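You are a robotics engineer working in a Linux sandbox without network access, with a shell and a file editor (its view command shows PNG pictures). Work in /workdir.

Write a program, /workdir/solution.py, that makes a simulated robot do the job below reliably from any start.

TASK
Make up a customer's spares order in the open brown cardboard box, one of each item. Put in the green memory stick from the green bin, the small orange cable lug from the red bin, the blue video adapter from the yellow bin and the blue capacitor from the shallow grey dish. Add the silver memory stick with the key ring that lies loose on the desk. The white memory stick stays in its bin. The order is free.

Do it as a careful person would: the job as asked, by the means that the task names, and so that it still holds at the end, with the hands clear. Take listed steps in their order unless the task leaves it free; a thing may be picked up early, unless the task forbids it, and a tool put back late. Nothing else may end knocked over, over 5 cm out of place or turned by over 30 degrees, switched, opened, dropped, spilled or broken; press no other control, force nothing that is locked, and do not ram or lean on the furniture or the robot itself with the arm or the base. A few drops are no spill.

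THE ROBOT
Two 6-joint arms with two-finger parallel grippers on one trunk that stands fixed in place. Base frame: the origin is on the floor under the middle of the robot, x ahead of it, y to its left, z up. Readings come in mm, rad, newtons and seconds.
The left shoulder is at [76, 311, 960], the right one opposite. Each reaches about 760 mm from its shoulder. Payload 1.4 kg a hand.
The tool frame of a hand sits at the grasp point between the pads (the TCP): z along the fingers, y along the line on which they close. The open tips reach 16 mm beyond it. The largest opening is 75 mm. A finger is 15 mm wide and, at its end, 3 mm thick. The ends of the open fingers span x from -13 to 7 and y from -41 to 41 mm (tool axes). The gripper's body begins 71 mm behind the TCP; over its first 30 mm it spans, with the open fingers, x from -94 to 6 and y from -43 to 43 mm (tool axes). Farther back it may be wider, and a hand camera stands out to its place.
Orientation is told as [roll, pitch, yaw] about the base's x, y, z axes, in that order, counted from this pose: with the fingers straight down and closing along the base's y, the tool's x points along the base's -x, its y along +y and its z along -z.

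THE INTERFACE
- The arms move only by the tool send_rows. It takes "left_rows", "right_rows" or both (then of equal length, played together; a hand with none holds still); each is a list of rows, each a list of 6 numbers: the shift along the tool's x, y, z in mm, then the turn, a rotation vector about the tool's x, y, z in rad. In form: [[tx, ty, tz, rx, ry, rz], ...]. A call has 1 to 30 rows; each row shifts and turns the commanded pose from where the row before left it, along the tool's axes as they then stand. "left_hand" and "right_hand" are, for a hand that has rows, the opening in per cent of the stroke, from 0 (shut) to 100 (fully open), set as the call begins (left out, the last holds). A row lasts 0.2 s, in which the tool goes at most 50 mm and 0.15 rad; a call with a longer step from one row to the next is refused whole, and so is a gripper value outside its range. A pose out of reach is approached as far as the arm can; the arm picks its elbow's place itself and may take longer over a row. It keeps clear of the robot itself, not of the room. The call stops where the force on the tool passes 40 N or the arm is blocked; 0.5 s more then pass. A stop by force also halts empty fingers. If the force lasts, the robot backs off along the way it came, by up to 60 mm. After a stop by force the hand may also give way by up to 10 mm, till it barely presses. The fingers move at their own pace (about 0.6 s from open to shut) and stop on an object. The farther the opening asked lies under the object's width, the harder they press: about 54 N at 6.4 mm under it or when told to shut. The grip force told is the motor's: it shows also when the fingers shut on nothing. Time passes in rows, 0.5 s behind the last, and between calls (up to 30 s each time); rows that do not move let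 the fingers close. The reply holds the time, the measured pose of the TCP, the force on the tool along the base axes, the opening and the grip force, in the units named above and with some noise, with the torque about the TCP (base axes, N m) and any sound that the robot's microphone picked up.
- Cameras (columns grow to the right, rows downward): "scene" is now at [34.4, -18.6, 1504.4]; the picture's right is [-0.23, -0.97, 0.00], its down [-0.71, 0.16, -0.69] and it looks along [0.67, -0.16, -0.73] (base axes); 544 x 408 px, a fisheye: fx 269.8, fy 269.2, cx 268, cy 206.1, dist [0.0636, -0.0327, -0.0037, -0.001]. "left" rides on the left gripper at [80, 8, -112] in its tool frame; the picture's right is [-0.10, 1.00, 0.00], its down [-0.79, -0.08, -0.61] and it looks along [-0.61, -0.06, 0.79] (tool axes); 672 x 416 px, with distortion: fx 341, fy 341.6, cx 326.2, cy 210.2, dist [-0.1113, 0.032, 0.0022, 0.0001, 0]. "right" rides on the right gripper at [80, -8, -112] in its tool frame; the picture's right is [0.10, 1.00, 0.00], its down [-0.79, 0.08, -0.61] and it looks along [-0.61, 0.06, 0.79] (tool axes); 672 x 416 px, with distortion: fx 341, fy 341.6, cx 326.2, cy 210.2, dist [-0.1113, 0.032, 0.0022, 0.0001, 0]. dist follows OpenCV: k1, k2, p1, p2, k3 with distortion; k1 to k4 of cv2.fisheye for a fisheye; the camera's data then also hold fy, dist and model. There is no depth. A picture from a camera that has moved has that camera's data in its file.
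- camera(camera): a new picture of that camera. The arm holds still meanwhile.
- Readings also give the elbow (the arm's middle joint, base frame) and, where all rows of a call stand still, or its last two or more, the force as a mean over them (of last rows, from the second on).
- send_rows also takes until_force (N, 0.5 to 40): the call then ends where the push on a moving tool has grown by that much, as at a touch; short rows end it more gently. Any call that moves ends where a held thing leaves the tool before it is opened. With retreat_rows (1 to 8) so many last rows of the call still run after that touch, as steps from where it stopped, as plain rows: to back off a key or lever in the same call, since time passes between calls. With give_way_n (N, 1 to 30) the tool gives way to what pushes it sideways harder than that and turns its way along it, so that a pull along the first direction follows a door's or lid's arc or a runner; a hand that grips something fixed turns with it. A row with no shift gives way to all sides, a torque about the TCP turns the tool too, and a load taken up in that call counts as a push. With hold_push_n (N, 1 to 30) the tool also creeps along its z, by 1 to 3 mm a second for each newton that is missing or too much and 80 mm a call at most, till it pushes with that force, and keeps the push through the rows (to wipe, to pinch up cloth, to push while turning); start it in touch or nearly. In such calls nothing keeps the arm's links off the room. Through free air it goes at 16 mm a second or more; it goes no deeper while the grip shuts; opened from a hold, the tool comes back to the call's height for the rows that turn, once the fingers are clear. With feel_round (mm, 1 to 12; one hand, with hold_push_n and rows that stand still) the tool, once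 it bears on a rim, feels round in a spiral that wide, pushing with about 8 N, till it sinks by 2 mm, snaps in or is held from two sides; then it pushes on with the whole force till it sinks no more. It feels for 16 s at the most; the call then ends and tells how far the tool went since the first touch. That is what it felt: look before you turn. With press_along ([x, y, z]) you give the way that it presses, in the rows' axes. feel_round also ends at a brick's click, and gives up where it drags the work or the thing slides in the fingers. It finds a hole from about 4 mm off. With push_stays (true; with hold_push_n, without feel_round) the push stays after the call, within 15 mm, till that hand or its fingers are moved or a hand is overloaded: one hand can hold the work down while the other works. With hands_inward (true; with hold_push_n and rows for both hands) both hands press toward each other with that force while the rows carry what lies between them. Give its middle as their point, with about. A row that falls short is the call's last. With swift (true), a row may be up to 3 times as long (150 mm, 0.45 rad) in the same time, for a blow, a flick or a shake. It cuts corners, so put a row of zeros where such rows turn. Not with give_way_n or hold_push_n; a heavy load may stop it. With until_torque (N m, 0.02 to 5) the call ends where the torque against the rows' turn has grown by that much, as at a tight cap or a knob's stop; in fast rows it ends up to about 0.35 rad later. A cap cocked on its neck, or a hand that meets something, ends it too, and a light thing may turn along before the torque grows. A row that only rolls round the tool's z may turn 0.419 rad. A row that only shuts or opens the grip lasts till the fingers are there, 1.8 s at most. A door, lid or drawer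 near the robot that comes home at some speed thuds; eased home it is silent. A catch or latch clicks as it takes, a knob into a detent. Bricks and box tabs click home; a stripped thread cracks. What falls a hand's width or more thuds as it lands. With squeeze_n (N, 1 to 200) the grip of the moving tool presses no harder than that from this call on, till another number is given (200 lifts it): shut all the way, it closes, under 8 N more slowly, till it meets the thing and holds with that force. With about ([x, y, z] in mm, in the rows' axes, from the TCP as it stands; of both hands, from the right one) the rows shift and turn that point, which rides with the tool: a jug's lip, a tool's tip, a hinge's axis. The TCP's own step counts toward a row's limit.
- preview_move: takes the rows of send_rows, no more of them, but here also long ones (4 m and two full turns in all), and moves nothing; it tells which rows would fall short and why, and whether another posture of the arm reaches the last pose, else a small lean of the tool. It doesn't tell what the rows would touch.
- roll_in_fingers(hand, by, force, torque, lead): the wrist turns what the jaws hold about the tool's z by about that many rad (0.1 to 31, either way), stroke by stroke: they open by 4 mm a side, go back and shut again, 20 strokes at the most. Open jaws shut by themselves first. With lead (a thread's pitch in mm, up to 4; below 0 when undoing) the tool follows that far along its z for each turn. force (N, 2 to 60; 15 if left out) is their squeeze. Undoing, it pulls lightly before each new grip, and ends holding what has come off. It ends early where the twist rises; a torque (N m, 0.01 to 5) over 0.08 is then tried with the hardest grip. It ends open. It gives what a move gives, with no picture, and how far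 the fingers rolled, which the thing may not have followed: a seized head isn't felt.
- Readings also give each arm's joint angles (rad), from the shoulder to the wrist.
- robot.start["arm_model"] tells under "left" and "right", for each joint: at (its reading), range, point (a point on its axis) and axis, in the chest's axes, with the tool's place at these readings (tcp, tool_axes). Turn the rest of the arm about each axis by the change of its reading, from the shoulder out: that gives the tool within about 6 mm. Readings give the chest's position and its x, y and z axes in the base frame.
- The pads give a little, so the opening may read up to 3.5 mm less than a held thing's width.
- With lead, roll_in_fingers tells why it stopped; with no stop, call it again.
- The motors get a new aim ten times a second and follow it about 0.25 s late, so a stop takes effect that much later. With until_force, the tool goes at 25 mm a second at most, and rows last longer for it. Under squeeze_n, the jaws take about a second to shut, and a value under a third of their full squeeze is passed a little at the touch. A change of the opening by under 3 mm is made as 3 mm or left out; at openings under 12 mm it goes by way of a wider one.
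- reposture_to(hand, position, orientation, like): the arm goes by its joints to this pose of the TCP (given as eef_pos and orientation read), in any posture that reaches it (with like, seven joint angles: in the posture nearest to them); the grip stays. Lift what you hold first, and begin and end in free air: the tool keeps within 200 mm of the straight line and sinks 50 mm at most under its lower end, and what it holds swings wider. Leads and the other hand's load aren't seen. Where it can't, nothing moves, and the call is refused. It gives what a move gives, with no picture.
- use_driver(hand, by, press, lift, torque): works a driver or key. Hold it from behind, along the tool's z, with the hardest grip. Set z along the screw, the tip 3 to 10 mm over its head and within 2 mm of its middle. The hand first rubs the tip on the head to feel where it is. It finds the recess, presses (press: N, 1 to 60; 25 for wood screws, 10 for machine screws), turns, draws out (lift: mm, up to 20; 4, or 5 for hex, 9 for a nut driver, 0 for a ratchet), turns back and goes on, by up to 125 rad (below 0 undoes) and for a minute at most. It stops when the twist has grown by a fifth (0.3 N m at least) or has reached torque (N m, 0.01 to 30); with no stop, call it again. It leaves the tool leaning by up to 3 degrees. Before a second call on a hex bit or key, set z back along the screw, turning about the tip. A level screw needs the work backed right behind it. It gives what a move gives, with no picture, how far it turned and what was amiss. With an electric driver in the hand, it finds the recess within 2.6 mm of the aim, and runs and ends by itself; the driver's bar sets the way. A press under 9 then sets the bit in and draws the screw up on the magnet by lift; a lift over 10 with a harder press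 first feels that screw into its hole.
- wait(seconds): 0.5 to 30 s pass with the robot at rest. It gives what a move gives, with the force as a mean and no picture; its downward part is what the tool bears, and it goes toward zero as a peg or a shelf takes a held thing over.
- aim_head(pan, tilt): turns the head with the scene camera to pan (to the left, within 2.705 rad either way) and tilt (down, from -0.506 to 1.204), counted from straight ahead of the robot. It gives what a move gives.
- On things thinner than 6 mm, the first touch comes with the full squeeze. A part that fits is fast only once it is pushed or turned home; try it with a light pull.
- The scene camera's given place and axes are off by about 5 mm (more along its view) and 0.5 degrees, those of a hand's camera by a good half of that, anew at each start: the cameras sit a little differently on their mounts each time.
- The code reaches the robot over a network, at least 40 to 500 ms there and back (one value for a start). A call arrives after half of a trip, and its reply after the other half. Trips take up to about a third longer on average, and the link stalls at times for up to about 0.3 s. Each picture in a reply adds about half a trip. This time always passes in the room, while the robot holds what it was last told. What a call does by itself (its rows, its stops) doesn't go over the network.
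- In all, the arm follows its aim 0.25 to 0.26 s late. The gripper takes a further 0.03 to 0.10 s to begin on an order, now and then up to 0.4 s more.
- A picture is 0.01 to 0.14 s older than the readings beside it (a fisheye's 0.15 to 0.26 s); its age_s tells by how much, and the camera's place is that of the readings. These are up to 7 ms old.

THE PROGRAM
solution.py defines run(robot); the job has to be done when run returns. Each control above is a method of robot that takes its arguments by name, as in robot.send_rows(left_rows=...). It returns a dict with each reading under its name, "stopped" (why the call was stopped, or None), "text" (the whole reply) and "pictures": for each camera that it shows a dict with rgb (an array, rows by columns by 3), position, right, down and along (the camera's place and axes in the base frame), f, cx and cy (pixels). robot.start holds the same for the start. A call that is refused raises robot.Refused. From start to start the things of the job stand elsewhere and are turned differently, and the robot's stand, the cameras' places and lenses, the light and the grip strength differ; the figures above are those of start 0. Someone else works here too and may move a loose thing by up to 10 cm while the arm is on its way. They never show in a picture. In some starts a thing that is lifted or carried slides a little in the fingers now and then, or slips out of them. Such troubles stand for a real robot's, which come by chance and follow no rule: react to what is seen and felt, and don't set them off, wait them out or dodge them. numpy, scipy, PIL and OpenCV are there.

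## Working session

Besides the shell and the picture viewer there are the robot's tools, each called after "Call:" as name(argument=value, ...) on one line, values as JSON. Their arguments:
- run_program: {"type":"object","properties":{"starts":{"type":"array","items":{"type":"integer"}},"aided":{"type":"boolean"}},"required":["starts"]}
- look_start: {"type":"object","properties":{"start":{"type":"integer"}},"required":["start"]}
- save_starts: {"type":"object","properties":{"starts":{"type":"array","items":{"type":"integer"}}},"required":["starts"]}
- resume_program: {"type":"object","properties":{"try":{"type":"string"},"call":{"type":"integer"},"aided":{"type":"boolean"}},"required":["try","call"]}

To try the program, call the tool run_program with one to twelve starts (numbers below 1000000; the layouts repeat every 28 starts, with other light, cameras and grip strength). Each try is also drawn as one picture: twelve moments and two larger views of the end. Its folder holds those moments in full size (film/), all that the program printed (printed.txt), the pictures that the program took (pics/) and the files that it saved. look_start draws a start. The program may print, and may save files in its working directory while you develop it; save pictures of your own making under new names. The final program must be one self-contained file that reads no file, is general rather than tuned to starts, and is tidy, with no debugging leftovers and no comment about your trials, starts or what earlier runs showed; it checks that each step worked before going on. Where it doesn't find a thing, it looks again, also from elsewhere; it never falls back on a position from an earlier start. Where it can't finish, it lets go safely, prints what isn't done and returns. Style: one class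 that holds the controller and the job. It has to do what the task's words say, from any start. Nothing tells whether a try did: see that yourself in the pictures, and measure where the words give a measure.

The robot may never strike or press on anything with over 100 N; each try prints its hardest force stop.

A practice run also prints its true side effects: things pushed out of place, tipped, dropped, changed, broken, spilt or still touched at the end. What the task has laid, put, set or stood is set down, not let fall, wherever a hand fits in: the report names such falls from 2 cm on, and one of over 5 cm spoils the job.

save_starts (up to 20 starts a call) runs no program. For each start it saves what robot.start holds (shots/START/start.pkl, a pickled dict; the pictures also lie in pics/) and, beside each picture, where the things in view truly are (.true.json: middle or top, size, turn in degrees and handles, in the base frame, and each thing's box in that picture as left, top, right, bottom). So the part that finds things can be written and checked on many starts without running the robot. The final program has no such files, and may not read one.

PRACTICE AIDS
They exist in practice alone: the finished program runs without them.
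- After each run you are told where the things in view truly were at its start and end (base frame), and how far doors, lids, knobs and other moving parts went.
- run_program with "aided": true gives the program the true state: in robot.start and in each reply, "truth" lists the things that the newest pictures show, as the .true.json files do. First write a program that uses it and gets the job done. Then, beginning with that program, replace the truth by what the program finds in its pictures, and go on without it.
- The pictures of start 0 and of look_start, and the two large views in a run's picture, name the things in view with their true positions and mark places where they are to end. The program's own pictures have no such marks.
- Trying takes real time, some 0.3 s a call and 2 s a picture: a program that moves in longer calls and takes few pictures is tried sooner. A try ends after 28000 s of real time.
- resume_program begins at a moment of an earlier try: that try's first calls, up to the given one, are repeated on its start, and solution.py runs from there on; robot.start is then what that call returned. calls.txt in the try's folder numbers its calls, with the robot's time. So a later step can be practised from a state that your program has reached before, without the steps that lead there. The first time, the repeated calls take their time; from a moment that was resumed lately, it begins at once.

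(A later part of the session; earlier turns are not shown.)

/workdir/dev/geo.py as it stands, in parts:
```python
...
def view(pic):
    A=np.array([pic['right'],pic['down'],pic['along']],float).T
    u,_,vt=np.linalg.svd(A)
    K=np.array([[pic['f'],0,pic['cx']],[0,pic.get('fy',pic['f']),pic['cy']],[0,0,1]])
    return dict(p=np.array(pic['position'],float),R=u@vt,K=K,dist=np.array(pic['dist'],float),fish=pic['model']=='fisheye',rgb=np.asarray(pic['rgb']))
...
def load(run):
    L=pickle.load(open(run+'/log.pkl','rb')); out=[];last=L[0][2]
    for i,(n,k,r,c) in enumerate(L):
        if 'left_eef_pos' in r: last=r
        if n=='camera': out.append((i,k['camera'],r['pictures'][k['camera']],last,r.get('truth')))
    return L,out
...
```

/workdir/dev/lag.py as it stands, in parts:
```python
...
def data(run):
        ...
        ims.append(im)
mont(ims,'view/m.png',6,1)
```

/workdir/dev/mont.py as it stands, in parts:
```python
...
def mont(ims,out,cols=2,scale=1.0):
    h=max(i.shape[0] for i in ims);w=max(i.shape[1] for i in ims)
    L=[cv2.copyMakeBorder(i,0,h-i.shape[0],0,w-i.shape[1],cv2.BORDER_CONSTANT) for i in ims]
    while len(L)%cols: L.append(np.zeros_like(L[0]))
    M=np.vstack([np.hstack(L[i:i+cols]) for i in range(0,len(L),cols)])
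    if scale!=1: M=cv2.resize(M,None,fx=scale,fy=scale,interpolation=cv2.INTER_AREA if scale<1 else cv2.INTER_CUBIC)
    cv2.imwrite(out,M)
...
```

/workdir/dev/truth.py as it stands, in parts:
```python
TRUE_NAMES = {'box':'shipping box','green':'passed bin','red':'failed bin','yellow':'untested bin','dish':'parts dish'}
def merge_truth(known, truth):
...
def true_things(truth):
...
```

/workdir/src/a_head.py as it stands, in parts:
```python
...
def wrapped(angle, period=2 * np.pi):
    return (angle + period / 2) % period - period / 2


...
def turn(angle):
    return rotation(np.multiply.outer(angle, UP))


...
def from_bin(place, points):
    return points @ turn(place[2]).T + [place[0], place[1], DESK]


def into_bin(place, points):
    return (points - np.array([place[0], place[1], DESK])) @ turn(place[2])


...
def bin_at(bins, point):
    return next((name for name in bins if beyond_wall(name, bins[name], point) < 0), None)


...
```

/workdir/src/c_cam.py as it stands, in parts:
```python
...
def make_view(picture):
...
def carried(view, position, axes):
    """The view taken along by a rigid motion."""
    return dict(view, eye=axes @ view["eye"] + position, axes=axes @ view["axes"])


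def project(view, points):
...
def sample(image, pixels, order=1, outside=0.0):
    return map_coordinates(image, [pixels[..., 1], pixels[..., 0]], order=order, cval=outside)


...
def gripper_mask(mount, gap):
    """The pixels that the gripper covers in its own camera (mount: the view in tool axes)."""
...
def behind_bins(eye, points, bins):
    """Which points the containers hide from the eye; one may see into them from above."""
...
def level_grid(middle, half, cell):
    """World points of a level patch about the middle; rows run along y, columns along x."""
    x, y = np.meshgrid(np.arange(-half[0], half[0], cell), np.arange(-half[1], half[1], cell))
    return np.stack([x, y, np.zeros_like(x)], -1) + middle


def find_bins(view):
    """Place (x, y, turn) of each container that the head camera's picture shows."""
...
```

View /workdir/start0/pics/000_scene.png

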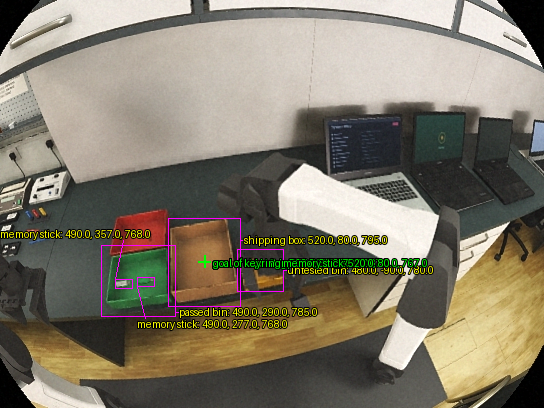

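```bash
cd /workdir && ls runs/008_start1 runs/008_start1/pics | head -80; cat runs/008_start1/notes.txt | cut -c1-220 | head -120; cat dev/mont.py dev/tr.py dev/t13.py
```

```text
runs/008_start1:
calls.txt
film
film.png
log.pkl
notes.txt
pics
printed.txt
solution.py

runs/008_start1/pics:
000_left.json
000_left.png
000_right.json
000_right.png
000_scene.json
000_scene.png
006_scene.json
006_scene.png
008_right.json
008_right.png
011_right.json
011_right.png
014_right.json
014_right.png
016_right.json
016_right.png
019_right.json
019_right.png
022_right.json
022_right.png
024_right.json
024_right.png
033_right.json
033_right.png
037_right.json
037_right.png
039_right.json
039_right.png
041_right.json
041_right.png
053_right.json
053_right.png
056_right.json
056_right.png
066_right.json
066_right.png
068_right.json
068_right.png
071_right.json
071_right.png
074_right.json
074_right.png
076_right.json
076_right.png
088_right.json
088_right.png
090_right.json
090_right.png
099_right.json
099_right.png
102_right.json
102_right.png
104_right.json
104_right.png
106_right.json
106_right.png
109_right.json
109_right.png
119_right.json
119_right.png
122_right.json
122_right.png
132_right.json
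132_right.png
136_left.json
136_left.png
138_left.json
138_left.png
141_left.json
5 t9 spot key stick (array([ 687.2, -117.5,  760. ]), 114) err (array([0., 0., 0.]), 0)
7 t12 fit right 275 0.96 [ 1.7 -2.8  2.3] [-0.9 -0.7 -1.9] tips [-0.8  3.   1.8] {}
9 t16 fit right 164 0.85 [-1.6  3.  -0.3] [-0.1  0.1  0.2] tips [-0.8  3.   2.5] {}
11 t21 fit right 123 0.78 [ 0.4  0.7 -0.2] [-0.1  0.3 -0.4] tips [-0.8  3.   2.5] {}
13 t25 fit right 89 1.00 [-2.6  0.9 -0.4] [0.2 0.1 0.3] tips [-0.8  3.   2.5] {}
13 t25 spot key stick (array([ 685.5, -117.9,  760. ]), 114) err (array([0., 0., 0.]), 0)
13 t25 plan key stick {'position': array([ 694.8, -108.9,  774.8]), 'gap': np.int64(0), 'info': (array([35. ,  0. , 16.2]), np.int64(-1), np.float64(-10.0), np.int64(87), array([ 615.1, -146.3,  760. ]), np.float64(180.5
15 t30 fit right 0 0.00 [0. 0. 0.] [0. 0. 0.] tips [-0.8  3.   2.5] {}
15 t30 spot key stick (array([ 685.5, -117.9,  760. ]), 114) err (array([0., 0., 0.]), 0)
17 t33    go 2 z830 [-0.1 -0.3  2.6] [ 0.1 -0.1 -0.1] lag [-2.6 -0.3  4.7] [-8.4, -2.2, 0.7] 0.0
18 t33 fit right 0 0.00 [0. 0. 0.] [0. 0. 0.] tips [-0.8  3.   2.5] {}
18 t33 spot key stick (array([ 685.5, -117.9,  760. ]), 114) err (array([0., 0., 0.]), 0)
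19 t34    go 1 z798 [ 0.6 -0.8  0.5] [ 0.2 -0.2 -0.2] lag [-2.1 -0.6  5.9] [-11.8, -2.4, 2.0] 0.0
20 t34 fit right 0 0.00 [0. 0. 0.] [0. 0. 0.] tips [-0.8  3.   2.5] {}
20 t34 spot key stick (array([ 685.5, -117.9,  760. ]), 114) err (array([0., 0., 0.]), 0)
22 t37    touch [4.4 0.1 1.1] lag [ 7.1  0.8 16.2] [-2.9, -1.2, 1.7]
25 t43    go 2 z885 [ -5.4  -2.1 -10.4] [-0.6  1.1  0.1] lag [-3.2  0.2 -7.8] [-1.0, -0.3, -1.3] 0.0
27 t47 fit right 114 0.99 [ 1.4 -1.5  0.1] [-0.  -0.2 -0.4] tips [-0.8  3.   2.5] {}
27 t47 spot key stick (array([ 584.8, -143.1,  760. ]), 111) err (array([0., 0., 0.]), 0)
27 t47 plan key stick {'position': array([ 585.4, -149.2,  776.5]), 'gap': np.float64(42.5), 'tilt': np.float64(35.0), 'skew': np.float64(-16.0), 'score': np.float64(26.4)}
29 t52 fit right 213 0.71 [-2.1  0.5  0.5] [-0.  -0.4 -0.1] tips [-0.8  3.   2.5] {}
29 t52 spot key stick (array([ 588.2, -142.8,  760. ]), 110) err (array([0., 0., 0.]), 0)
30 t54    go 1 z832 [-2.6  0.1 -1.1] [-0.1  0.8  0.1] lag [-0.2  0.4  7. ] [-11.2, -0.7, 0.4] 42.5
31 t54 fit right 105 0.58 [-0.1  0.5  0.1] [-0.1 -0.  -0.1] tips [-0.8  3.   2.5] {'green': (0, 21), 'yellow': (33, 59)}
31 t54 spot key stick (array([ 588.5, -142.8,  760. ]), 110) err (array([0., 0., 0.]), 0)
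32 t56    go 1 z800 [ 0.8 -0.9 -1. ] [-0.1  0.  -0.1] lag [ 0.4 -0.5  6. ] [-2.8, -0.3, 2.6] 42.5
33 t56 fit right 110 0.68 [-0.  -0.  -0.3] [-0.1  0.1  0.1] tips [-0.8  3.   2.5] {'dish': (16, 28)}
33 t56 spot key stick (array([ 588.5, -142.8,  760. ]), 110) err (array([0., 0., 0.]), 0)
35 t59    touch [-1.4 -0.9 -1.5] lag [ 0.4 -2.2 13.6] [-1.5, -1.1, 3.2]
35 t59 down key stick -1.5
38 t65 shut key stick 13.0
39 t66    go 1 z812 [ -4.5  -0.6 -12.2] [-0.5  1.3 -0.1] lag [-3.2 -1.  -5.1] [8.7, 1.3, -1.2] 13.0
40 t68    go 1 z888 [-0.1  0.9 -3.2] [-0.1  0.4 -0.1] lag [-3.7  0.1 -8.4] [-2.7, -0.1, -2.1] 13.0
40 t68 plan release key stick {'position': array([533.9,  49.7, 780.5]), 'gap': np.float64(26.5), 'score': np.float64(23.5), 'tilt': np.float64(35.0), 'fall': np.float64(0.0), 'room': np.float64(22.6)}
42 t74 fit right 117 0.85 [-1.  -1.7 -2.7] [-0.6  0.3  0.1] tips [-0.8  3.   2.5] {'yellow': (7, 25)}
44 t77    go 2 z846 [0.6 1.6 4.4] [ 0.3 -0.6  0.1] lag [-1.1  1.9  6.7] [3.9, 6.7, 1.2] 13.0
45 t77 fit right 74 0.66 [ 0.   0.5 -0.1] [ 0.  -0.1 -0.1] tips [-0.8  3.   2.5] {}
46 t79    go 1 z799 [-0.1 -0.8 -1.4] [-0.4  0.5 -0. ] lag [-1.3  1.7  6.1] [-10.3, -9.5, 0.5] 13.0
48 t81    touch [2.3 1.8 1.1] lag [ 0.6  4.6 17.1] [0.6, 2.8, 2.5]
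48 t81 set down key stick 1.1094987122943394 13.0
51 t86    go 1 z816 [  1.   -4.5 -12.9] [-0.5  0.9 -0.1] lag [ -1.6  -3.8 -11.1] [1.4, 1.9, -2.6] 25.9
52 t87    go 1 z888 [-0.5  1.7  1.2] [0.1 0.1 0.4] lag [ -2.4  -2.3 -10.3] [-1.9, -4.5, -3.0] 25.9
53 t87 fit right 142 0.97 [-0.  -0.2  0.1] [-0.   0.1  0.1] tips [-0.8  3.   2.5] {}
53 t87 spot key stick (array([539.2,  49.1, 764. ]), -9) err (array([0., 0., 0.]), 0)
55 t90 fit right 178 0.94 [1.7 3.2 0.4] [ 0.3  0.  -0.1] tips [-0.8  3.   2.5] {}
55 t90 spot adapter (array([431.6, -84.8, 764. ]), -89) err (array([0., 0., 0.]), 0)
55 t90 plan adapter {'position': array([431.6, -87.4, 780.6]), 'gap': np.int64(46), 'tilt': np.float64(7.0), 'skew': np.float64(0.0), 'score': np.float64(35.1)}
57 t96 fit right 150 0.87 [ 0.6 -2.3  1.2] [-0.3 -0.1 -0.4] tips [-0.8  3.   2.5] {}
57 t96 spot adapter (array([431.4, -84.7, 764. ]), -90) err (array([0., 0., 0.]), 0)
59 t98    go 2 z836 [-2.7 -0.1 -1.5] [-0.3  0.6  0.3] lag [-0.8 -1.4  2.3] [-4.8, -3.0, 0.3] 44.9
60 t98 fit right 141 0.83 [-0.1 -0.2  0.4] [ 0.1 -0.1  0.1] tips [-0.8  3.   2.5] {}
60 t98 spot adapter (array([431.3, -84.8, 764. ]), -90) err (array([0., 0., 0.]), 0)
61 t100    go 1 z811 [1.8 0.5 2.8] [ 0.4 -0.5 -0. ] lag [ 0.8 -0.8  5.8] [1.5, 0.3, 1.2] 44.9
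62 t100 fit right 138 0.84 [-0.2 -0.4 -0.1] [0.  0.  0.1] tips [-0.8  3.   2.5] {}
62 t100 spot adapter (array([431.3, -85. , 764. ]), -89) err (array([0., 0., 0.]), 0)
64 t103    touch [ 2.1  1.  -1.3] lag [ 5.8 -0.5 13. ] [1.1, -1.1, 4.8]
64 t103 down adapter -1.3
67 t108 shut adapter 17.3
68 t110    go 1 z816 [-4.9 -2.6 -9.2] [-0.6  0.8  0. ] lag [-5.  -3.1 -8.4] [-1.1, 0.9, -1.8] 17.3
69 t111    go 1 z887 [2.5 1.5 0.7] [-0.  -0.   0.1] lag [-2.6 -1.6 -7.4] [2.9, 1.8, -0.8] 17.3
69 t111 plan release adapter {'position': array([420.1,  55.8, 780.6]), 'gap': np.int64(30), 'score': np.float64(19.2), 'tilt': np.float64(7.0), 'fall': np.float64(0.0), 'room': np.float64(16.1)}
71 t114 fit right 155 0.82 [ 1.9 -0.1 -1.3] [0.1 0.2 0.1] tips [-0.8  3.   2.5] {}
72 t116    go 1 z846 [-0.3 -0.6  0.6] [-0.   0.3 -0.4] lag [ 0.2 -2.5  4.2] [-7.8, -8.1, -0.5] 17.3
73 t116 fit right 141 0.82 [ 0.4 -0.2  0.3] [-0.1  0.1 -0. ] tips [-0.8  3.   2.5] {}
74 t118    go 1 z799 [0.5 0.1 0.2] [-0.   0.3 -0.2] lag [ 0.3 -2.2  4.2] [-8.2, -8.6, 0.2] 17.3
76 t120    touch [-0.9  0.3 -0.7] lag [-0.5 -1.  12.5] [-5.4, -5.6, 2.6]
76 t120 set down adapter -0.7027926805081961 17.3
79 t125    go 1 z816 [-1.7 -0.8 -7.6] [-0.7  0.4  0. ] lag [-0.7 -1.1 -6.2] [-2.8, -2.8, -1.3] 30.5
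80 t126    go 1 z887 [0.8 0.6 3.9] [ 0.4 -0.5 -0. ] lag [ 0.1 -0.6 -2.2] [-3.3, -3.2, -1.2] 30.5
81 t126 fit right 161 0.94 [-0.2  0.9 -0.6] [0.  0.1 0.1] tips [-0.8  3.   2.5] {}
81 t126 spot adapter (array([419.9,  57.4, 764. ]), 235) err (array([0., 0., 0.]), 0)
83 t129 fit right 184 0.95 [0.4 1.1 1.4] [ 0.3 -0.2  0.2] tips [-0.8  3.   2.5] {}
83 t129 spot capacitor (array([ 431.2, -203.6,  764. ]), -180) err (array([0., 0., 0.]), 0)
83 t129 plan capacitor {'position': array([ 429.3, -206.7,  781.1]), 'gap': np.int64(44), 'tilt': np.float64(20.0), 'skew': np.float64(0.0), 'score': np.float64(24.7)}
85 t134 fit right 156 0.80 [-0.5 -0.5  0.9] [-0.1 -0.1  0. ] tips [-0.8  3.   2.5] {}
85 t134 spot capacitor (array([ 431.1, -203.7,  764. ]), -179) err (array([0., 0., 0.]), 0)
86 t136    go 1 z836 [ 3.3 -1.4  8. ] [ 0.3 -1.4  0.4] lag [ 2.4 -1.7  6.2] [-1.3, -0.3, 1.8] 43.7
87 t136 fit right 92 0.65 [ 0.4 -0.5  0.2] [-0.2 -0.1 -0.1] tips [-0.8  3.   2.5] {'yellow': (31, 58)}
87 t136 spot capacitor (array([ 431.2, -203.6,  764. ]), -179) err (array([0., 0., 0.]), 0)
88 t137    go 1 z821 [ 0.   0.2 -1.5] [ 0.2 -0.1 -0.2] lag [ 2.  -1.3  4.5] [-2.0, -1.5, 2.2] 43.7
89 t137 fit right 92 0.75 [ 0.2 -1.   0.3] [ 0.1  0.2 -0. ] tips [-0.8  3.   2.5] {'yellow': (23, 48)}
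89 t137 spot capacitor (array([ 431.2, -203.4,  764. ]), -179) err (array([0., 0., 0.]), 0)
91 t141    touch [ 1.  -0.4 -1.4] lag [ 4.7 -2.2 11.4] [1.1, -2.8, 7.1]
91 t141 down capacitor -1.4
94 t146 shut capacitor 14.9
95 t148    go 1 z816 [-4.1  1.3 -6.9] [-0.2  1.1  0.1] lag [-4.6  0.5 -6.1] [0.1, 0.4, -3.2] 14.9
96 t149    go 1 z888 [ 1.5 -1.5 -0.2] [-0.3 -0.2 -0.2] lag [-2.9 -0.9 -6.1] [3.7, 2.9, -1.9] 14.9
96 t149 plan release capacitor {'position': array([417.8, 115. , 781.1]), 'gap': np.int64(28), 'score': np.float64(12.2), 'tilt': np.float64(20.0), 'fall': np.float64(0.0), 'room': np.float64(15.8)}
98 t153 fit right 155 0.83 [ 0.1  0.7 -2.5] [-0.4  0.  -0.2] tips [-0.8  3.   2.5] {}
99 t154    go 1 z846 [-1.  -0.5  1.1] [-0.5  0.1 -0. ] lag [-1.9 -3.7  4.7] [-5.4, -6.5, -0.1] 14.9
100 t154 fit right 122 0.88 [-0.3  0.  -0.1] [-0.1 -0.1 -0. ] tips [-0.8  3.   2.5] {}
102 t157    go 2 z799 [1.5 0.4 0. ] [-0.1  0.1 -0.3] lag [-0.8  1.1  4.3] [-2.6, -2.6, 0.4] 14.9
104 t159    touch [2.2 0.9 0. ] lag [ 2.2  4.1 12.4] [4.8, 7.1, 5.4]
104 t159 set down capacitor 0.006838168926265098 14.9
107 t164    go 1 z816 [ -0.1  -2.6 -11.3] [-0.7  0.6 -0. ] lag [ -0.6  -2.  -10.1] [6.5, 7.4, -0.5] 28.1
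108 t165    go 1 z888 [ 1.2 -0.3 -2. ] [-0.2  0.3  0.1] lag [  0.8  -2.2 -11.6] [-1.7, -3.2, -4.0] 28.1
109 t165 fit right 172 0.90 [ 0.5 -0.1 -0.9] [-0.1  0.1 -0.1] tips [-0.8  3.   2.5] {}
109 t165 spot capacitor (array([420.7, 119.6, 764. ]), 159) err (array([0., 0., 0.]), 0)
112 t173 fit left 187 0.89 [-2.2  2.3 -1.4] [ 1.9 -0.8 -0.1] tips [-4.8 -0.5 -1.2] {}
114 t176 fit left 153 0.83 [3.1 1.3 0.1] [-0.1  0.5  0.3] tips [-4.8 -0.5 -1.2] {'box': (20, 34)}
116 t182 fit left 164 0.86 [ 1.8 -3.5  0.5] [ 0.3  0.6 -0.2] tips [-4.8 -0.5 -1.2] {'box': (19, 40)}
118 t185 fit left 89 0.98 [ 0.5  1.9 -0.3] [-0.3 -0.1  0.2] tips [-4.8 -0.5 -1.2] {}
118 t185 spot green stick (array([441.3, 284.1, 764. ]), -270) err (array([0., 0., 0.]), 0)
118 t185 spot white stick (array([441.5, 358.1, 764. ]), 89) err (array([0., 0., 0.]), 0)
118 t185 plan green stick {'position': array([441.3, 285.2, 780. ]), 'gap': np.int64(47), 'tilt': np.float64(0.0), 'skew': np.float64(0.0), 'score': np.float64(31.6)}
120 t191 fit left 92 0.87 [-2.2 -0.4 -0.4] [ 0.1 -0.2 -0. ] tips [-4.8 -0.5 -1.2] {}
120 t191 spot green stick (array([441.5, 284.1, 764. ]), -270) err (array([0., 0., 0.]), 0)
122 t194    go 2 z835 [-2.2  0.5 -1.1] [ 0.2  0.4 -0. ] lag [-0.8 -0.   2.4] [-2.3, 0.6, 0.5] 47.0
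123 t194 fit left 91 0.93 [ 0.  -0.7  0.5] [ 0.1 -0.2 -0.1] tips [-4.8 -0.5 -1.2] {}
123 t194 spot green stick (array([441.5, 284.1, 764. ]), -270) err (array([0., 0., 0.]), 0)
124 t195    go 1 z805 [ 2.1 -0.8  3.7] [ 0.2 -0.4 -0.4] lag [ 1.3 -0.8  6.3] [0.6, -0.4, 2.4] 47.0
125 t195 fit left 67 0.88 [-0.3 -0.2  0.1] [ 0.1 -0.1 -0.1] tips [-4.8 -0.5 -1.2] {}
125 t195 spot green stick (array([441.5, 284.2, 764. ]), -270) err (array([0., 0., 0.]), 0)
127 t198    touch [ 2.5 -0.1 -0.9] lag [ 6.1 -0.6 13.7] [1.0, -1.2, 7.3]
127 t198 down green stick -0.9
130 t204 shut green stick 18.5
131 t205    go 1 z815 [-2.2  0.1 -6.8] [0.3 0.9 0.1] lag [-2.7 -0.6 -6. ] [-0.5, 0.4, -0.7] 18.5
132 t207    go 1 z886 [ 2.1 -0.2 -0.1] [0.  0.2 0. ] lag [-0.8 -0.9 -6.1] [-2.8, 0.9, -1.9] 18.5
132 t207 plan release green stick {'position': array([470.2, 107.4, 780. ]), 'gap': np.int64(31), 'score': np.float64(15.1), 'tilt': np.float64(0.0), 'fall': np.float64(0.0), 'room': np.float64(17.4)}
134 t210 fit left 102 0.70 [-0.7  2.6 -0.7] [0.1 0.  0.1] tips [-4.8 -0.5 -1.2] {'yellow': (14, 27)}
import sys,cv2,numpy as np
def mont(ims,out,cols=2,scale=1.0):
    h=max(i.shape[0] for i in ims);w=max(i.shape[1] for i in ims)
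    L=[cv2.copyMakeBorder(i,0,h-i.shape[0],0,w-i.shape[1],cv2.BORDER_CONSTANT) for i in ims]
    while len(L)%cols: L.append(np.zeros_like(L[0]))
    M=np.vstack([np.hstack(L[i:i+cols]) for i in range(0,len(L),cols)])
    if scale!=1: M=cv2.resize(M,None,fx=scale,fy=scale,interpolation=cv2.INTER_AREA if scale<1 else cv2.INTER_CUBIC)
    cv2.imwrite(out,M)
if __name__=='__main__':
    ims=[]
    for f in sys.argv[4:]:
        i=cv2.imread(f); cv2.putText(i,f.split('/')[-1][:-4],(3,14),0,0.5,(255,255,0),1); ims.append(i)
    mont(ims,sys.argv[1],int(sys.argv[2]),float(sys.argv[3]))
import glob,json,pickle,numpy as np
def truth_of(s):
    T=[]
    for f in glob.glob(f'shots/{s}/pics/*.true.json'):
        j=json.load(open(f)); j=j['things'] if isinstance(j,dict) and 'things' in j else j
        for t in j:
            if not any(u['name']==t['name'] and u['centre']==t['centre'] for u in T): T.append(t)
    return T
if __name__=='__main__':
    for t in truth_of(1): print(t)
    for s in range(28):
        T={t['name']:t for t in truth_of(s)}; k=T.get('keyring memory stick')
        print(s,T['shipping box']['centre'],k and (k['centre'],k['yaw']))
import sys,time,pickle,glob
exec(''.join(open(f).read() for f in sorted(glob.glob('src/[a-e]*.py'))+['dev/truth.py']))
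import geo,tr
np.set_printoptions(precision=0,suppress=True,linewidth=200)
for s in map(int,sys.argv[1:]):
    st=pickle.load(open(f'shots/{s}/start.pkl','rb')); T=tr.truth_of(s); bins=geo.true_bins(T); things=true_things(T)
    for n,rel,a in(('adapter',(-40,-167),np.pi/2),('capacitor',(-40,-285),0.),('lug',(150,190),0.),('green stick',(-30,197),np.pi/2),('white stick',(-30,277),np.pi/2)):
        things[n]={'name':n,'at':np.r_[bins['box'][:2]+rel,764],'angle':a,'size':THINGS[n][1]}
    txt='%2d %s'%(s,bins['box'][:2]); t=time.time()
    for name in ORDER:
        arm=make_arm(st,'left' if name in('lug','green stick') else 'right')
        others=[v for k,v in things.items() if k!=name]
        seat=np.r_[bins['box'][:2],764]+ORDER[name]
        for k in range(4):
            g=plan_grasp(arm,things[name],bins,others,seat)
            if g is not None: break
            r=plan_drag(arm,things[name],bins,others)
            txt+=' DRAG %s %s'%(r['info'] if r else ('-','-'))
            if r is None: break
            things[name]=dict(things[name],at=things[name]['at']+r['info'][0])
        if g is None: txt+=' NO GRASP '+name; continue
        load=load_of(g); r=plan_release(arm,load,bins,others,seat)
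        txt+=' |%s t%.0f s%.0f r%.0f'%(name[:3],np.degrees(g['tilt']),np.degrees(g['skew']),g['room'])
        if r is None: txt+=' NO RELEASE'; continue
        things[name]=released(load,r['position'],r['axes'])
        txt+='>t%.0f r%.0f %s'%(np.degrees(r['tilt']),r['room'],things[name]['at'][:2]-bins['box'][:2])
    print(txt.replace('. ',' ').replace('.]',']'),'%.0fs'%(time.time()-t),flush=True)
```

```bash
cd /workdir && cat > dev/data.py <<'EOF'
import sys,pickle,glob,os
exec(''.join(open(f).read() for f in sorted(glob.glob('src/[a-e]*.py'))+['dev/truth.py']))
def to_mine(thing,bins,known):
    B=[t for t in known.values() if t['name'] in TRUE_NAMES.values()]
    t=min(B,key=lambda t:np.linalg.norm(np.array(t['centre'])-thing['at']))
    k=[k for k,v in TRUE_NAMES.items() if v==t['name']][0]; a=wrapped(np.radians(t['yaw']),np.pi)
    return dict(thing,at=from_bin(bins[k],into_bin([*t['centre'][:2],a],thing['at'])),angle=thing['angle']-a+bins[k][2])
def samples(run):
    """yields dict(view,bins,things(truth),hand,call,gap,mount,fresh names)"""
    L=pickle.load(open(f'runs/{run}/log.pkl','rb')); known={}; n=0; pic=None
    start=L[0][2]; gaps={h:75 for h in HANDS}; mounts={}
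    for h in HANDS:
        axes=Rotation.from_euler('xyz',start[h+'_orientation']).as_matrix()@DOWNWARD; p=np.array(start[h+'_eef_pos'])
        mounts[h]=carried(make_view(start['pictures'][h]),-axes.T@p,axes.T)
    for e in L[1:]:
        if e[0]!='note':
            n+=1; r=e[2]
            for h in HANDS: gaps[h]=r.get(h+'_finger_gap',gaps[h])
            if 'truth' in r: merge_truth(known,r['truth'])
            if e[0]=='camera':
                cam=e[1]['camera']; pic=r['pictures'][cam]; fresh=r.get('truth',[])
                if cam=='scene':
                    v=make_view(pic); b=find_bins(v)
                    if known: yield dict(view=v,bins=b,things={k:to_mine(t,b,known) for k,t in true_things(known).items()},hand='scene',call=n,run=run,gap=0,fresh=fresh)
        elif e[1]=='fit':
            hand,fit,bins,tips=e[2]
            v=make_view(pic); v.update({k:fit['view'][k] for k in('eye','axes')})
            v['hidden']=gripper_mask(carried(dict(mounts[hand],rgb=v['rgb']),-tips[hand],np.eye(3)),gaps[hand])
            b=fit['bins']
            yield dict(view=v,bins=b,things={k:to_mine(t,b,known) for k,t in true_things(known).items()} if known else {},hand=hand,call=n,run=run,gap=gaps[hand],fresh=fresh,count=fit['count'])
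def top_view(view,at,z,half=45,cell=0.5):
    g=level_grid([at[0],at[1],z],(half,half),cell); px=project(view,g).astype(np.float32)
    im=cv2.remap(view['rgb'],px[...,0],px[...,1],cv2.INTER_LINEAR); hid=sample(view['hidden'],px,0,1)
    return im,hid
def in_view(s,name):
    t=s['things'].get(name)
    if not t: return False
    v=s['view']; p=t['at']+t['size'][2]*UP
    if (p-v['eye'])@v['axes'][:,2]<0.5*np.linalg.norm(p-v['eye']): return False
    return sample(v['hidden'],project(v,p[None]),0,1)[0]==0 and not behind_bins(v['eye'],p[None],s['bins'])[0]
EOF
cat > dev/t20.py <<'EOF'
exec(open('dev/data.py').read())
from mont import mont
name=sys.argv[1]; ims=[]
for run in sys.argv[3:]:
    k=0
    for s in samples(run):
        if not in_view(s,name): continue
        t=s['things'][name]; d=np.linalg.norm(t['at']-s['view']['eye'])
        if d>330 and s['hand']!='scene' or t['at'][2]>770: continue
        k+=1
        if k%int(sys.argv[2]): continue
        im,hid=top_view(s['view'],t['at'],t['at'][2]+t['size'][2],half=40 if name!='key stick' else 60,cell=0.5 if name!='key stick' else .75)
        im=np.uint8(im[...,::-1]*255).copy()
        cv2.putText(im,f"{run[4:].replace('start','')}:{s['call']} {d:.0f}",(2,12),0,0.4,(255,255,0),1); ims.append(im)
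print(len(ims)); mont(ims[:63],'view/m.png',9)
EOF
python3 dev/t20.py "green stick" 1 007_start7 008_start1 008_start5 008_start15 008_start20
```

```text
44
```

View /workdir/view/m.png

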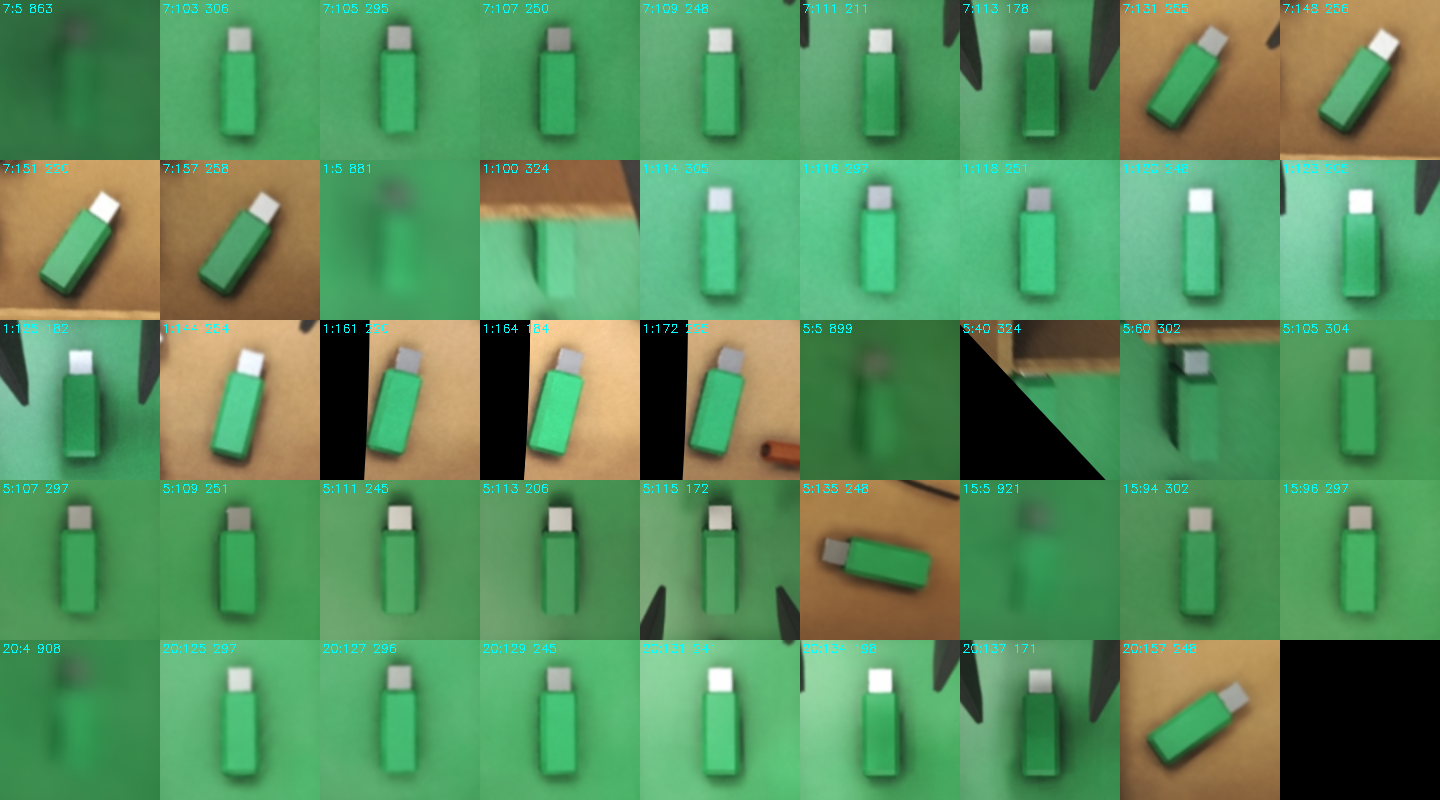

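```bash
cd /workdir && python3 dev/t20.py "key stick" 2 007_start7 008_start1 008_start5 008_start15 008_start20; cp view/m.png view/k.png; python3 dev/t20.py "adapter" 2 007_start7 008_start1 008_start5 008_start15 008_start20; cp view/m.png view/a.png; python3 dev/t20.py "capacitor" 2 007_start7 008_start1 008_start5 008_start15 008_start20; cp view/m.png view/c.png;  python3 dev/t20.py "lug" 1 007_start7 008_start1 008_start5 008_start15 008_start20; cp view/m.png view/l.png
```

```text
38
38
23
51
```

View /workdir/view/k.png

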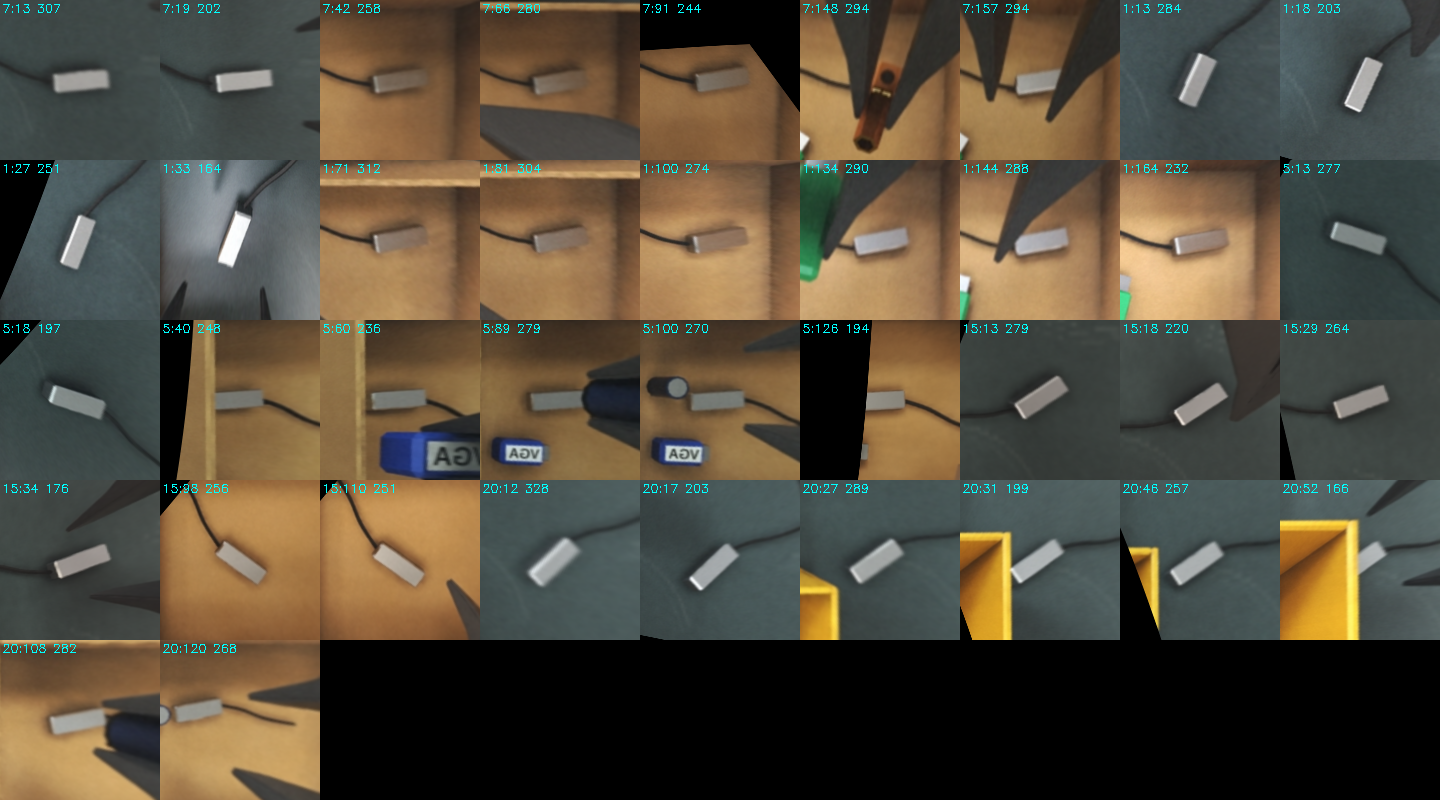

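View /workdir/view/a.png

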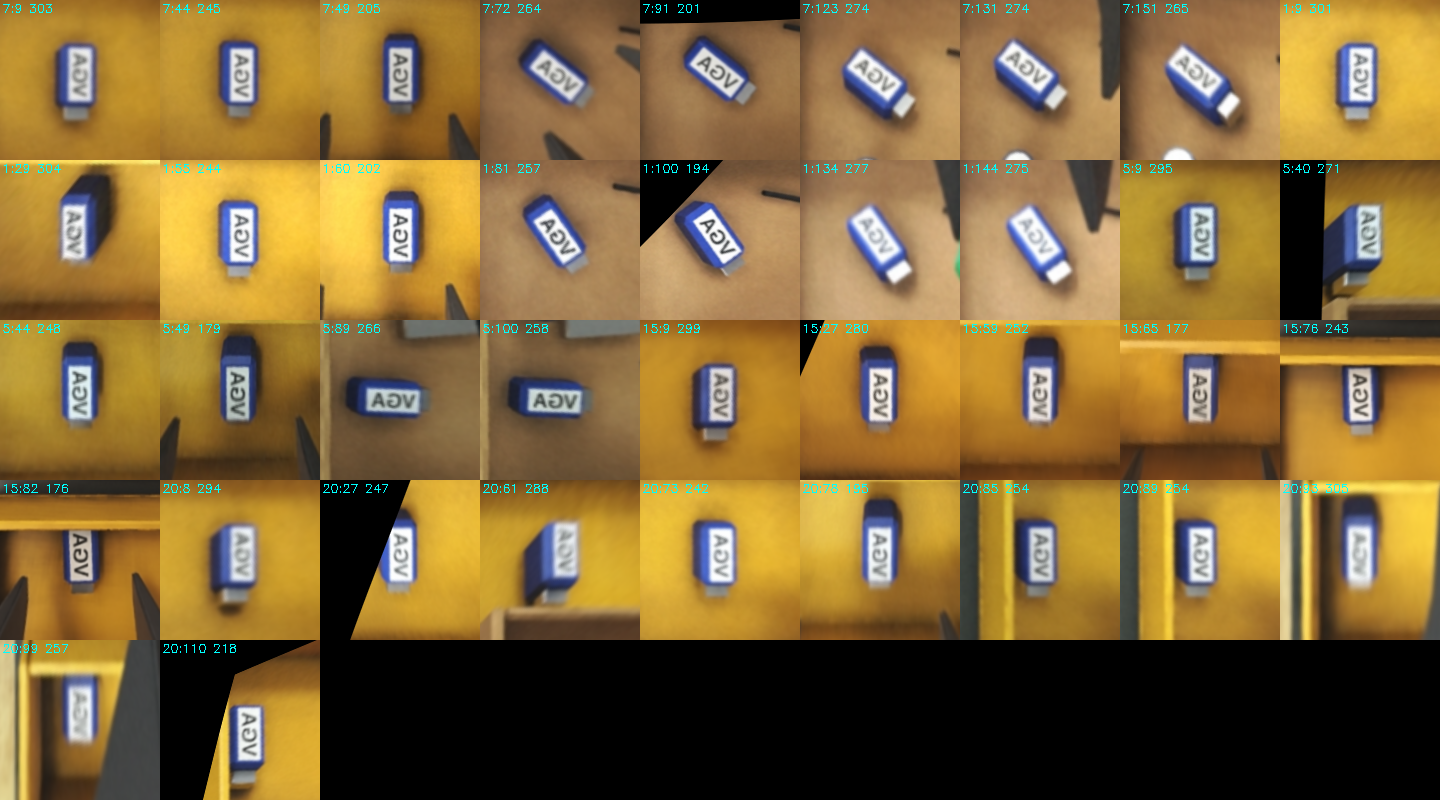

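View /workdir/view/c.png

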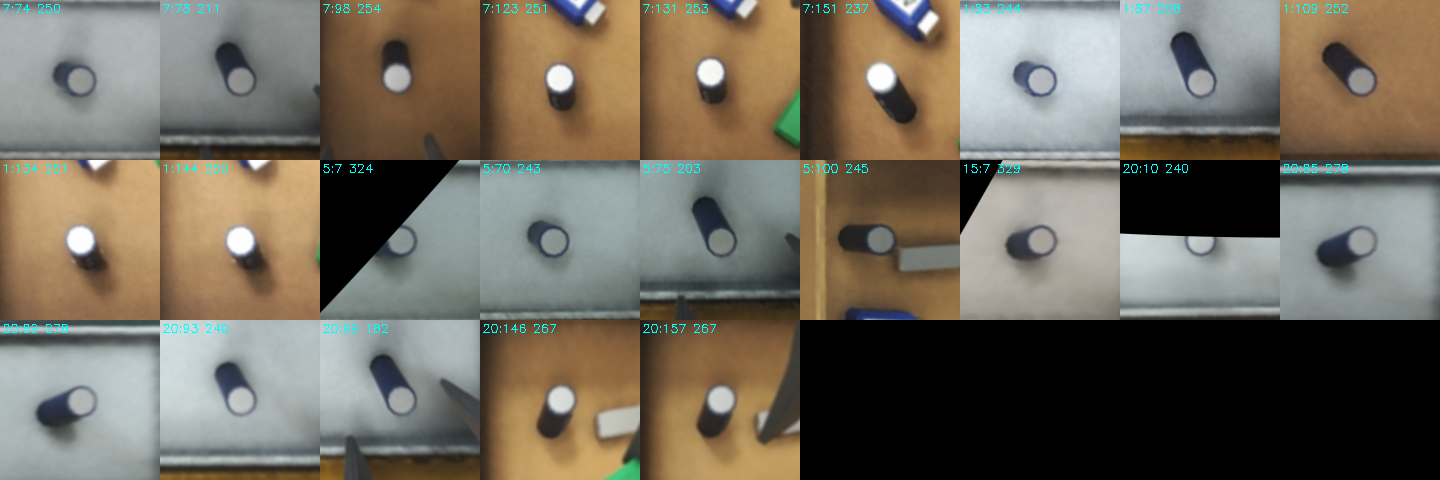

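View /workdir/view/l.png

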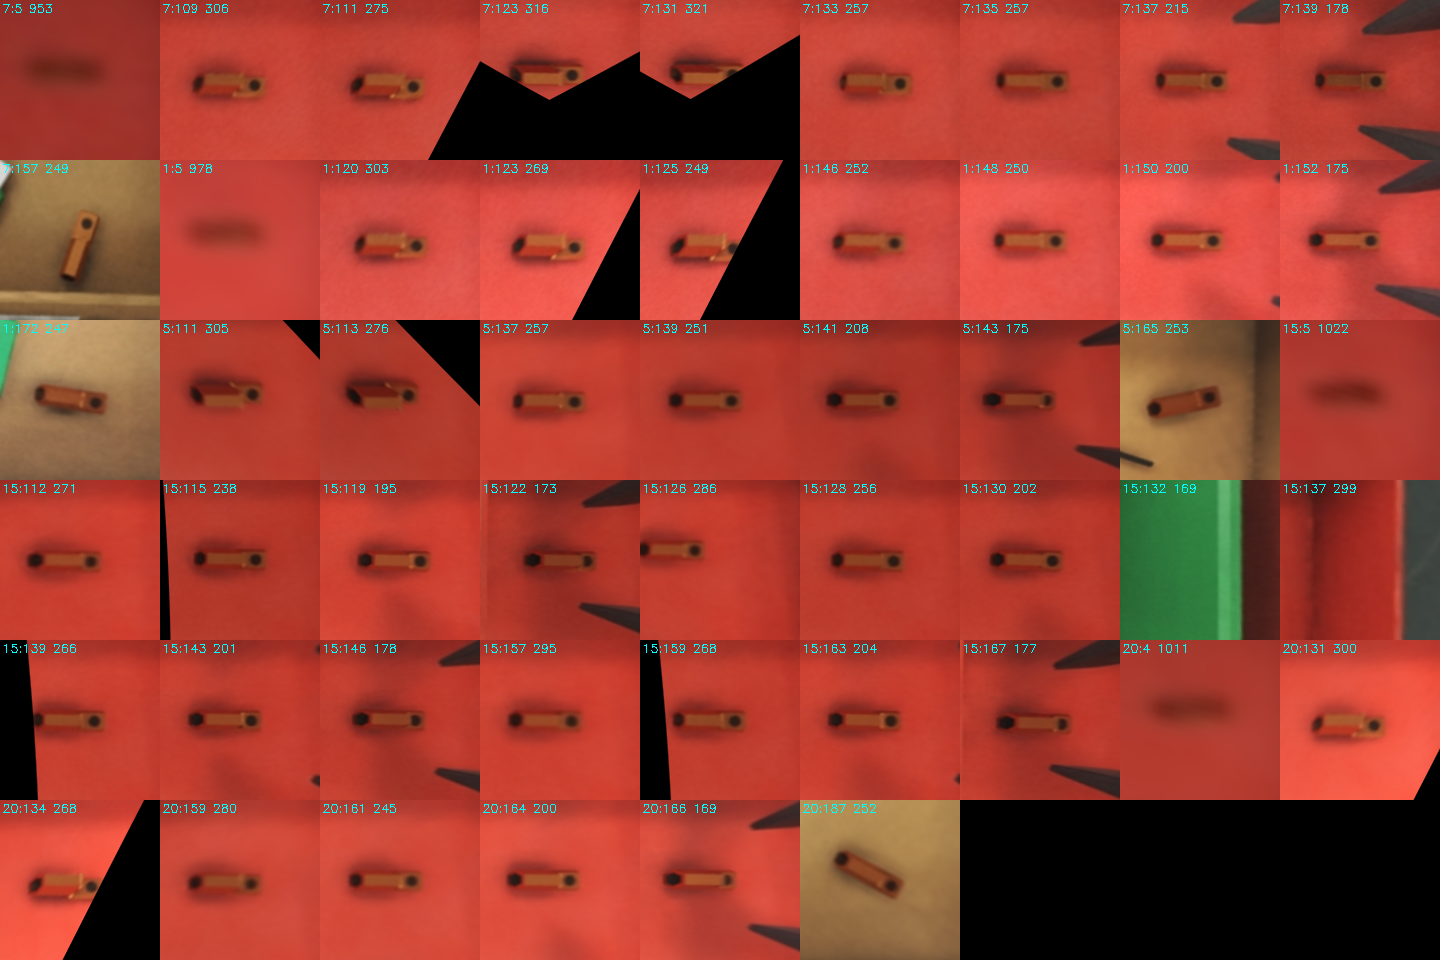

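```bash
cd /workdir && cat > dev/mk.py <<'EOF'
exec(open('dev/data.py').read())
S=[]
for run in sys.argv[2:]:
    for s in samples(run):
        s['view']['rgb']=np.uint8(np.round(s['view']['rgb']*255)); S.append(s)
pickle.dump(S,open(sys.argv[1],'wb')); print(len(S))
EOF
python3 dev/mk.py view/set1.pkl 007_start7 008_start1 008_start5 008_start15 008_start20
cat >> dev/data.py <<'EOF'
def load_set(*files):
    for f in files:
        for s in pickle.load(open(f,'rb')):
            s['view']['rgb']=np.float32(s['view']['rgb'])/255; yield s
EOF
cat > dev/t21.py <<'EOF'
exec(open('dev/data.py').read())
from mont import mont
S=list(load_set('view/set1.pkl')); ims=[]
for name,z,half in(('key stick',7,(100,45)),('key stick',2,(100,45)),('adapter',14,(33,15)),('adapter',9,(33,15)),('green stick',9,(33,15)),('green stick',6,(33,15)),('white stick',9,(33,15)),('lug',9,(33,15)),('lug',2,(33,15)),('capacitor',24,(33,15))):
    acc=0;n=0
    for s in S:
        if s['hand']=='scene' or not in_view(s,name): continue
        t=s['things'][name]; d=t['at']-s['view']['eye']
        if np.linalg.norm(d)>300 or -d[2]<0.85*np.linalg.norm(d) or t['at'][2]>770 or bin_at(s['bins'],t['at'])!=THINGS[name][0]: continue
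        g=level_grid([0,0,z],half,half[0]/330)@turn(t['angle']).T+t['at']; px=project(s['view'],g).astype(np.float32)
        acc=acc+cv2.remap(s['view']['rgb'],px[...,0],px[...,1],cv2.INTER_LINEAR); n+=1
    im=np.uint8(np.clip(acc/n*(1.6 if name=='key stick' else 1),0,1)[...,::-1]*255).copy(); k=330/half[0]; st=10 if half[0]>50 else 5
    for x in range(-100,101,st):
        for y in range(-50,51,st): cv2.circle(im,(int(330+x*k),int(im.shape[0]/2+y*k)),2 if x==0 or y==0 else 1,(255,0,255),-1)
    cv2.putText(im,f'{name} z{z} n{n} grid{st}',(2,14),0,.5,(255,255,0),1); ims.append(im)
mont(ims,'view/m.png',2,0.9)
EOF
python3 dev/t21.py
```

```text
225Traceback (most recent call last):
  File "/workdir/dev/t21.py", line 12, in <module>
    im=np.uint8(np.clip(acc/n*(1.6 if name=='key stick' else 1),0,1)[...,::-1]*255).copy(); k=330/half[0]; st=10 if half[0]>50 else 5
                        ~~~^~
ZeroDivisionError: division by zero
```

View /workdir/view/m.png

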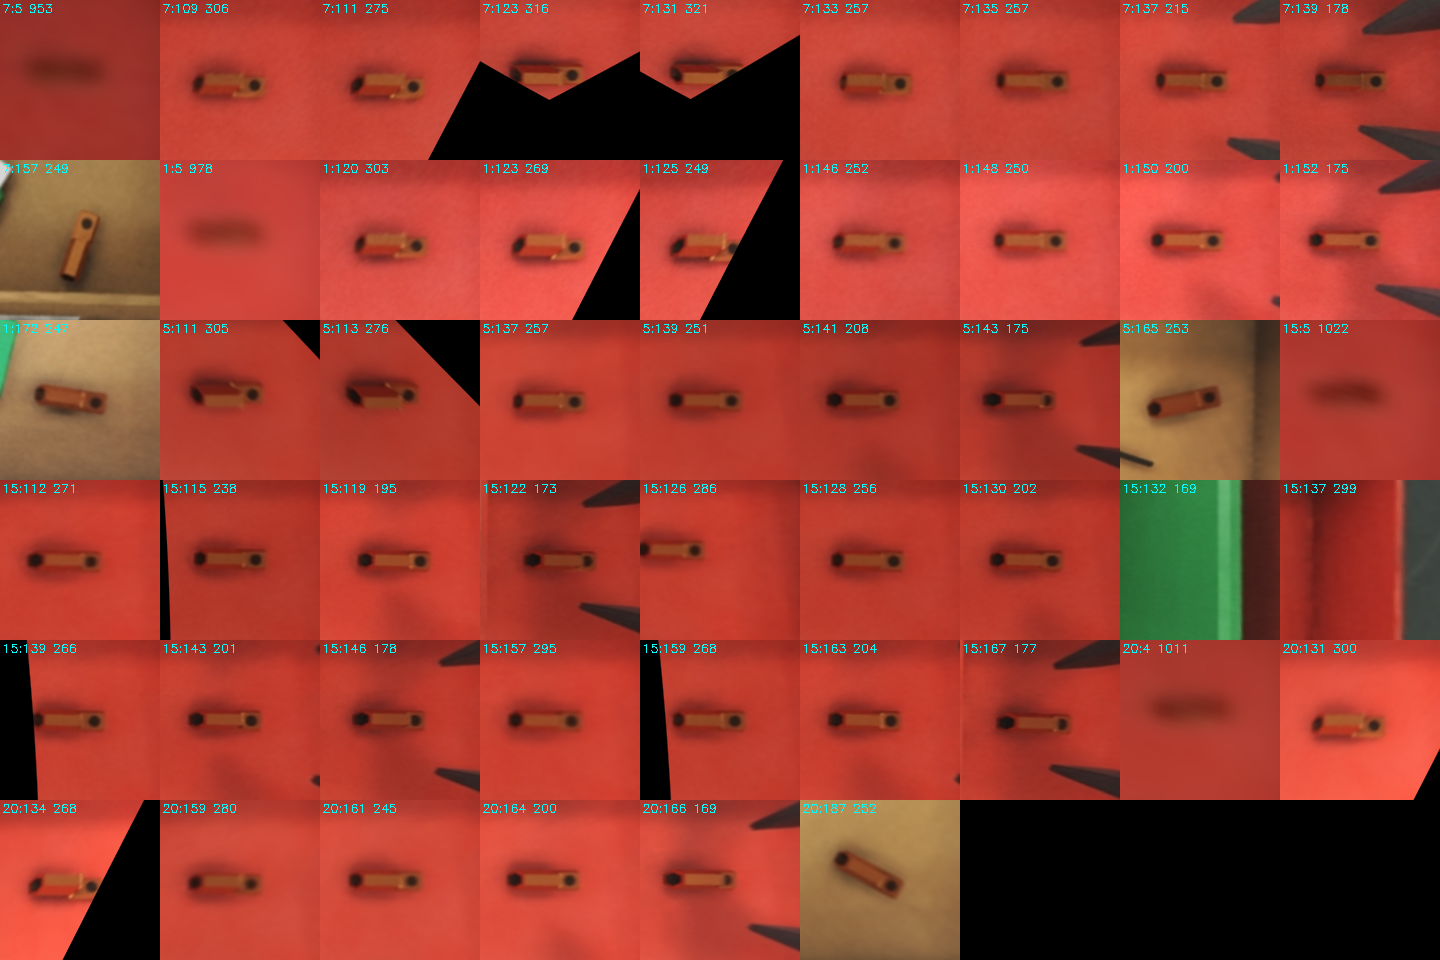

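```bash
cd /workdir && sed -i "s/-d\[2\]<0.85\*/-d[2]<(0.5 if name=='key stick' else 0.85)*/" dev/t21.py && python3 dev/t21.py
```

```text
(no output)
```

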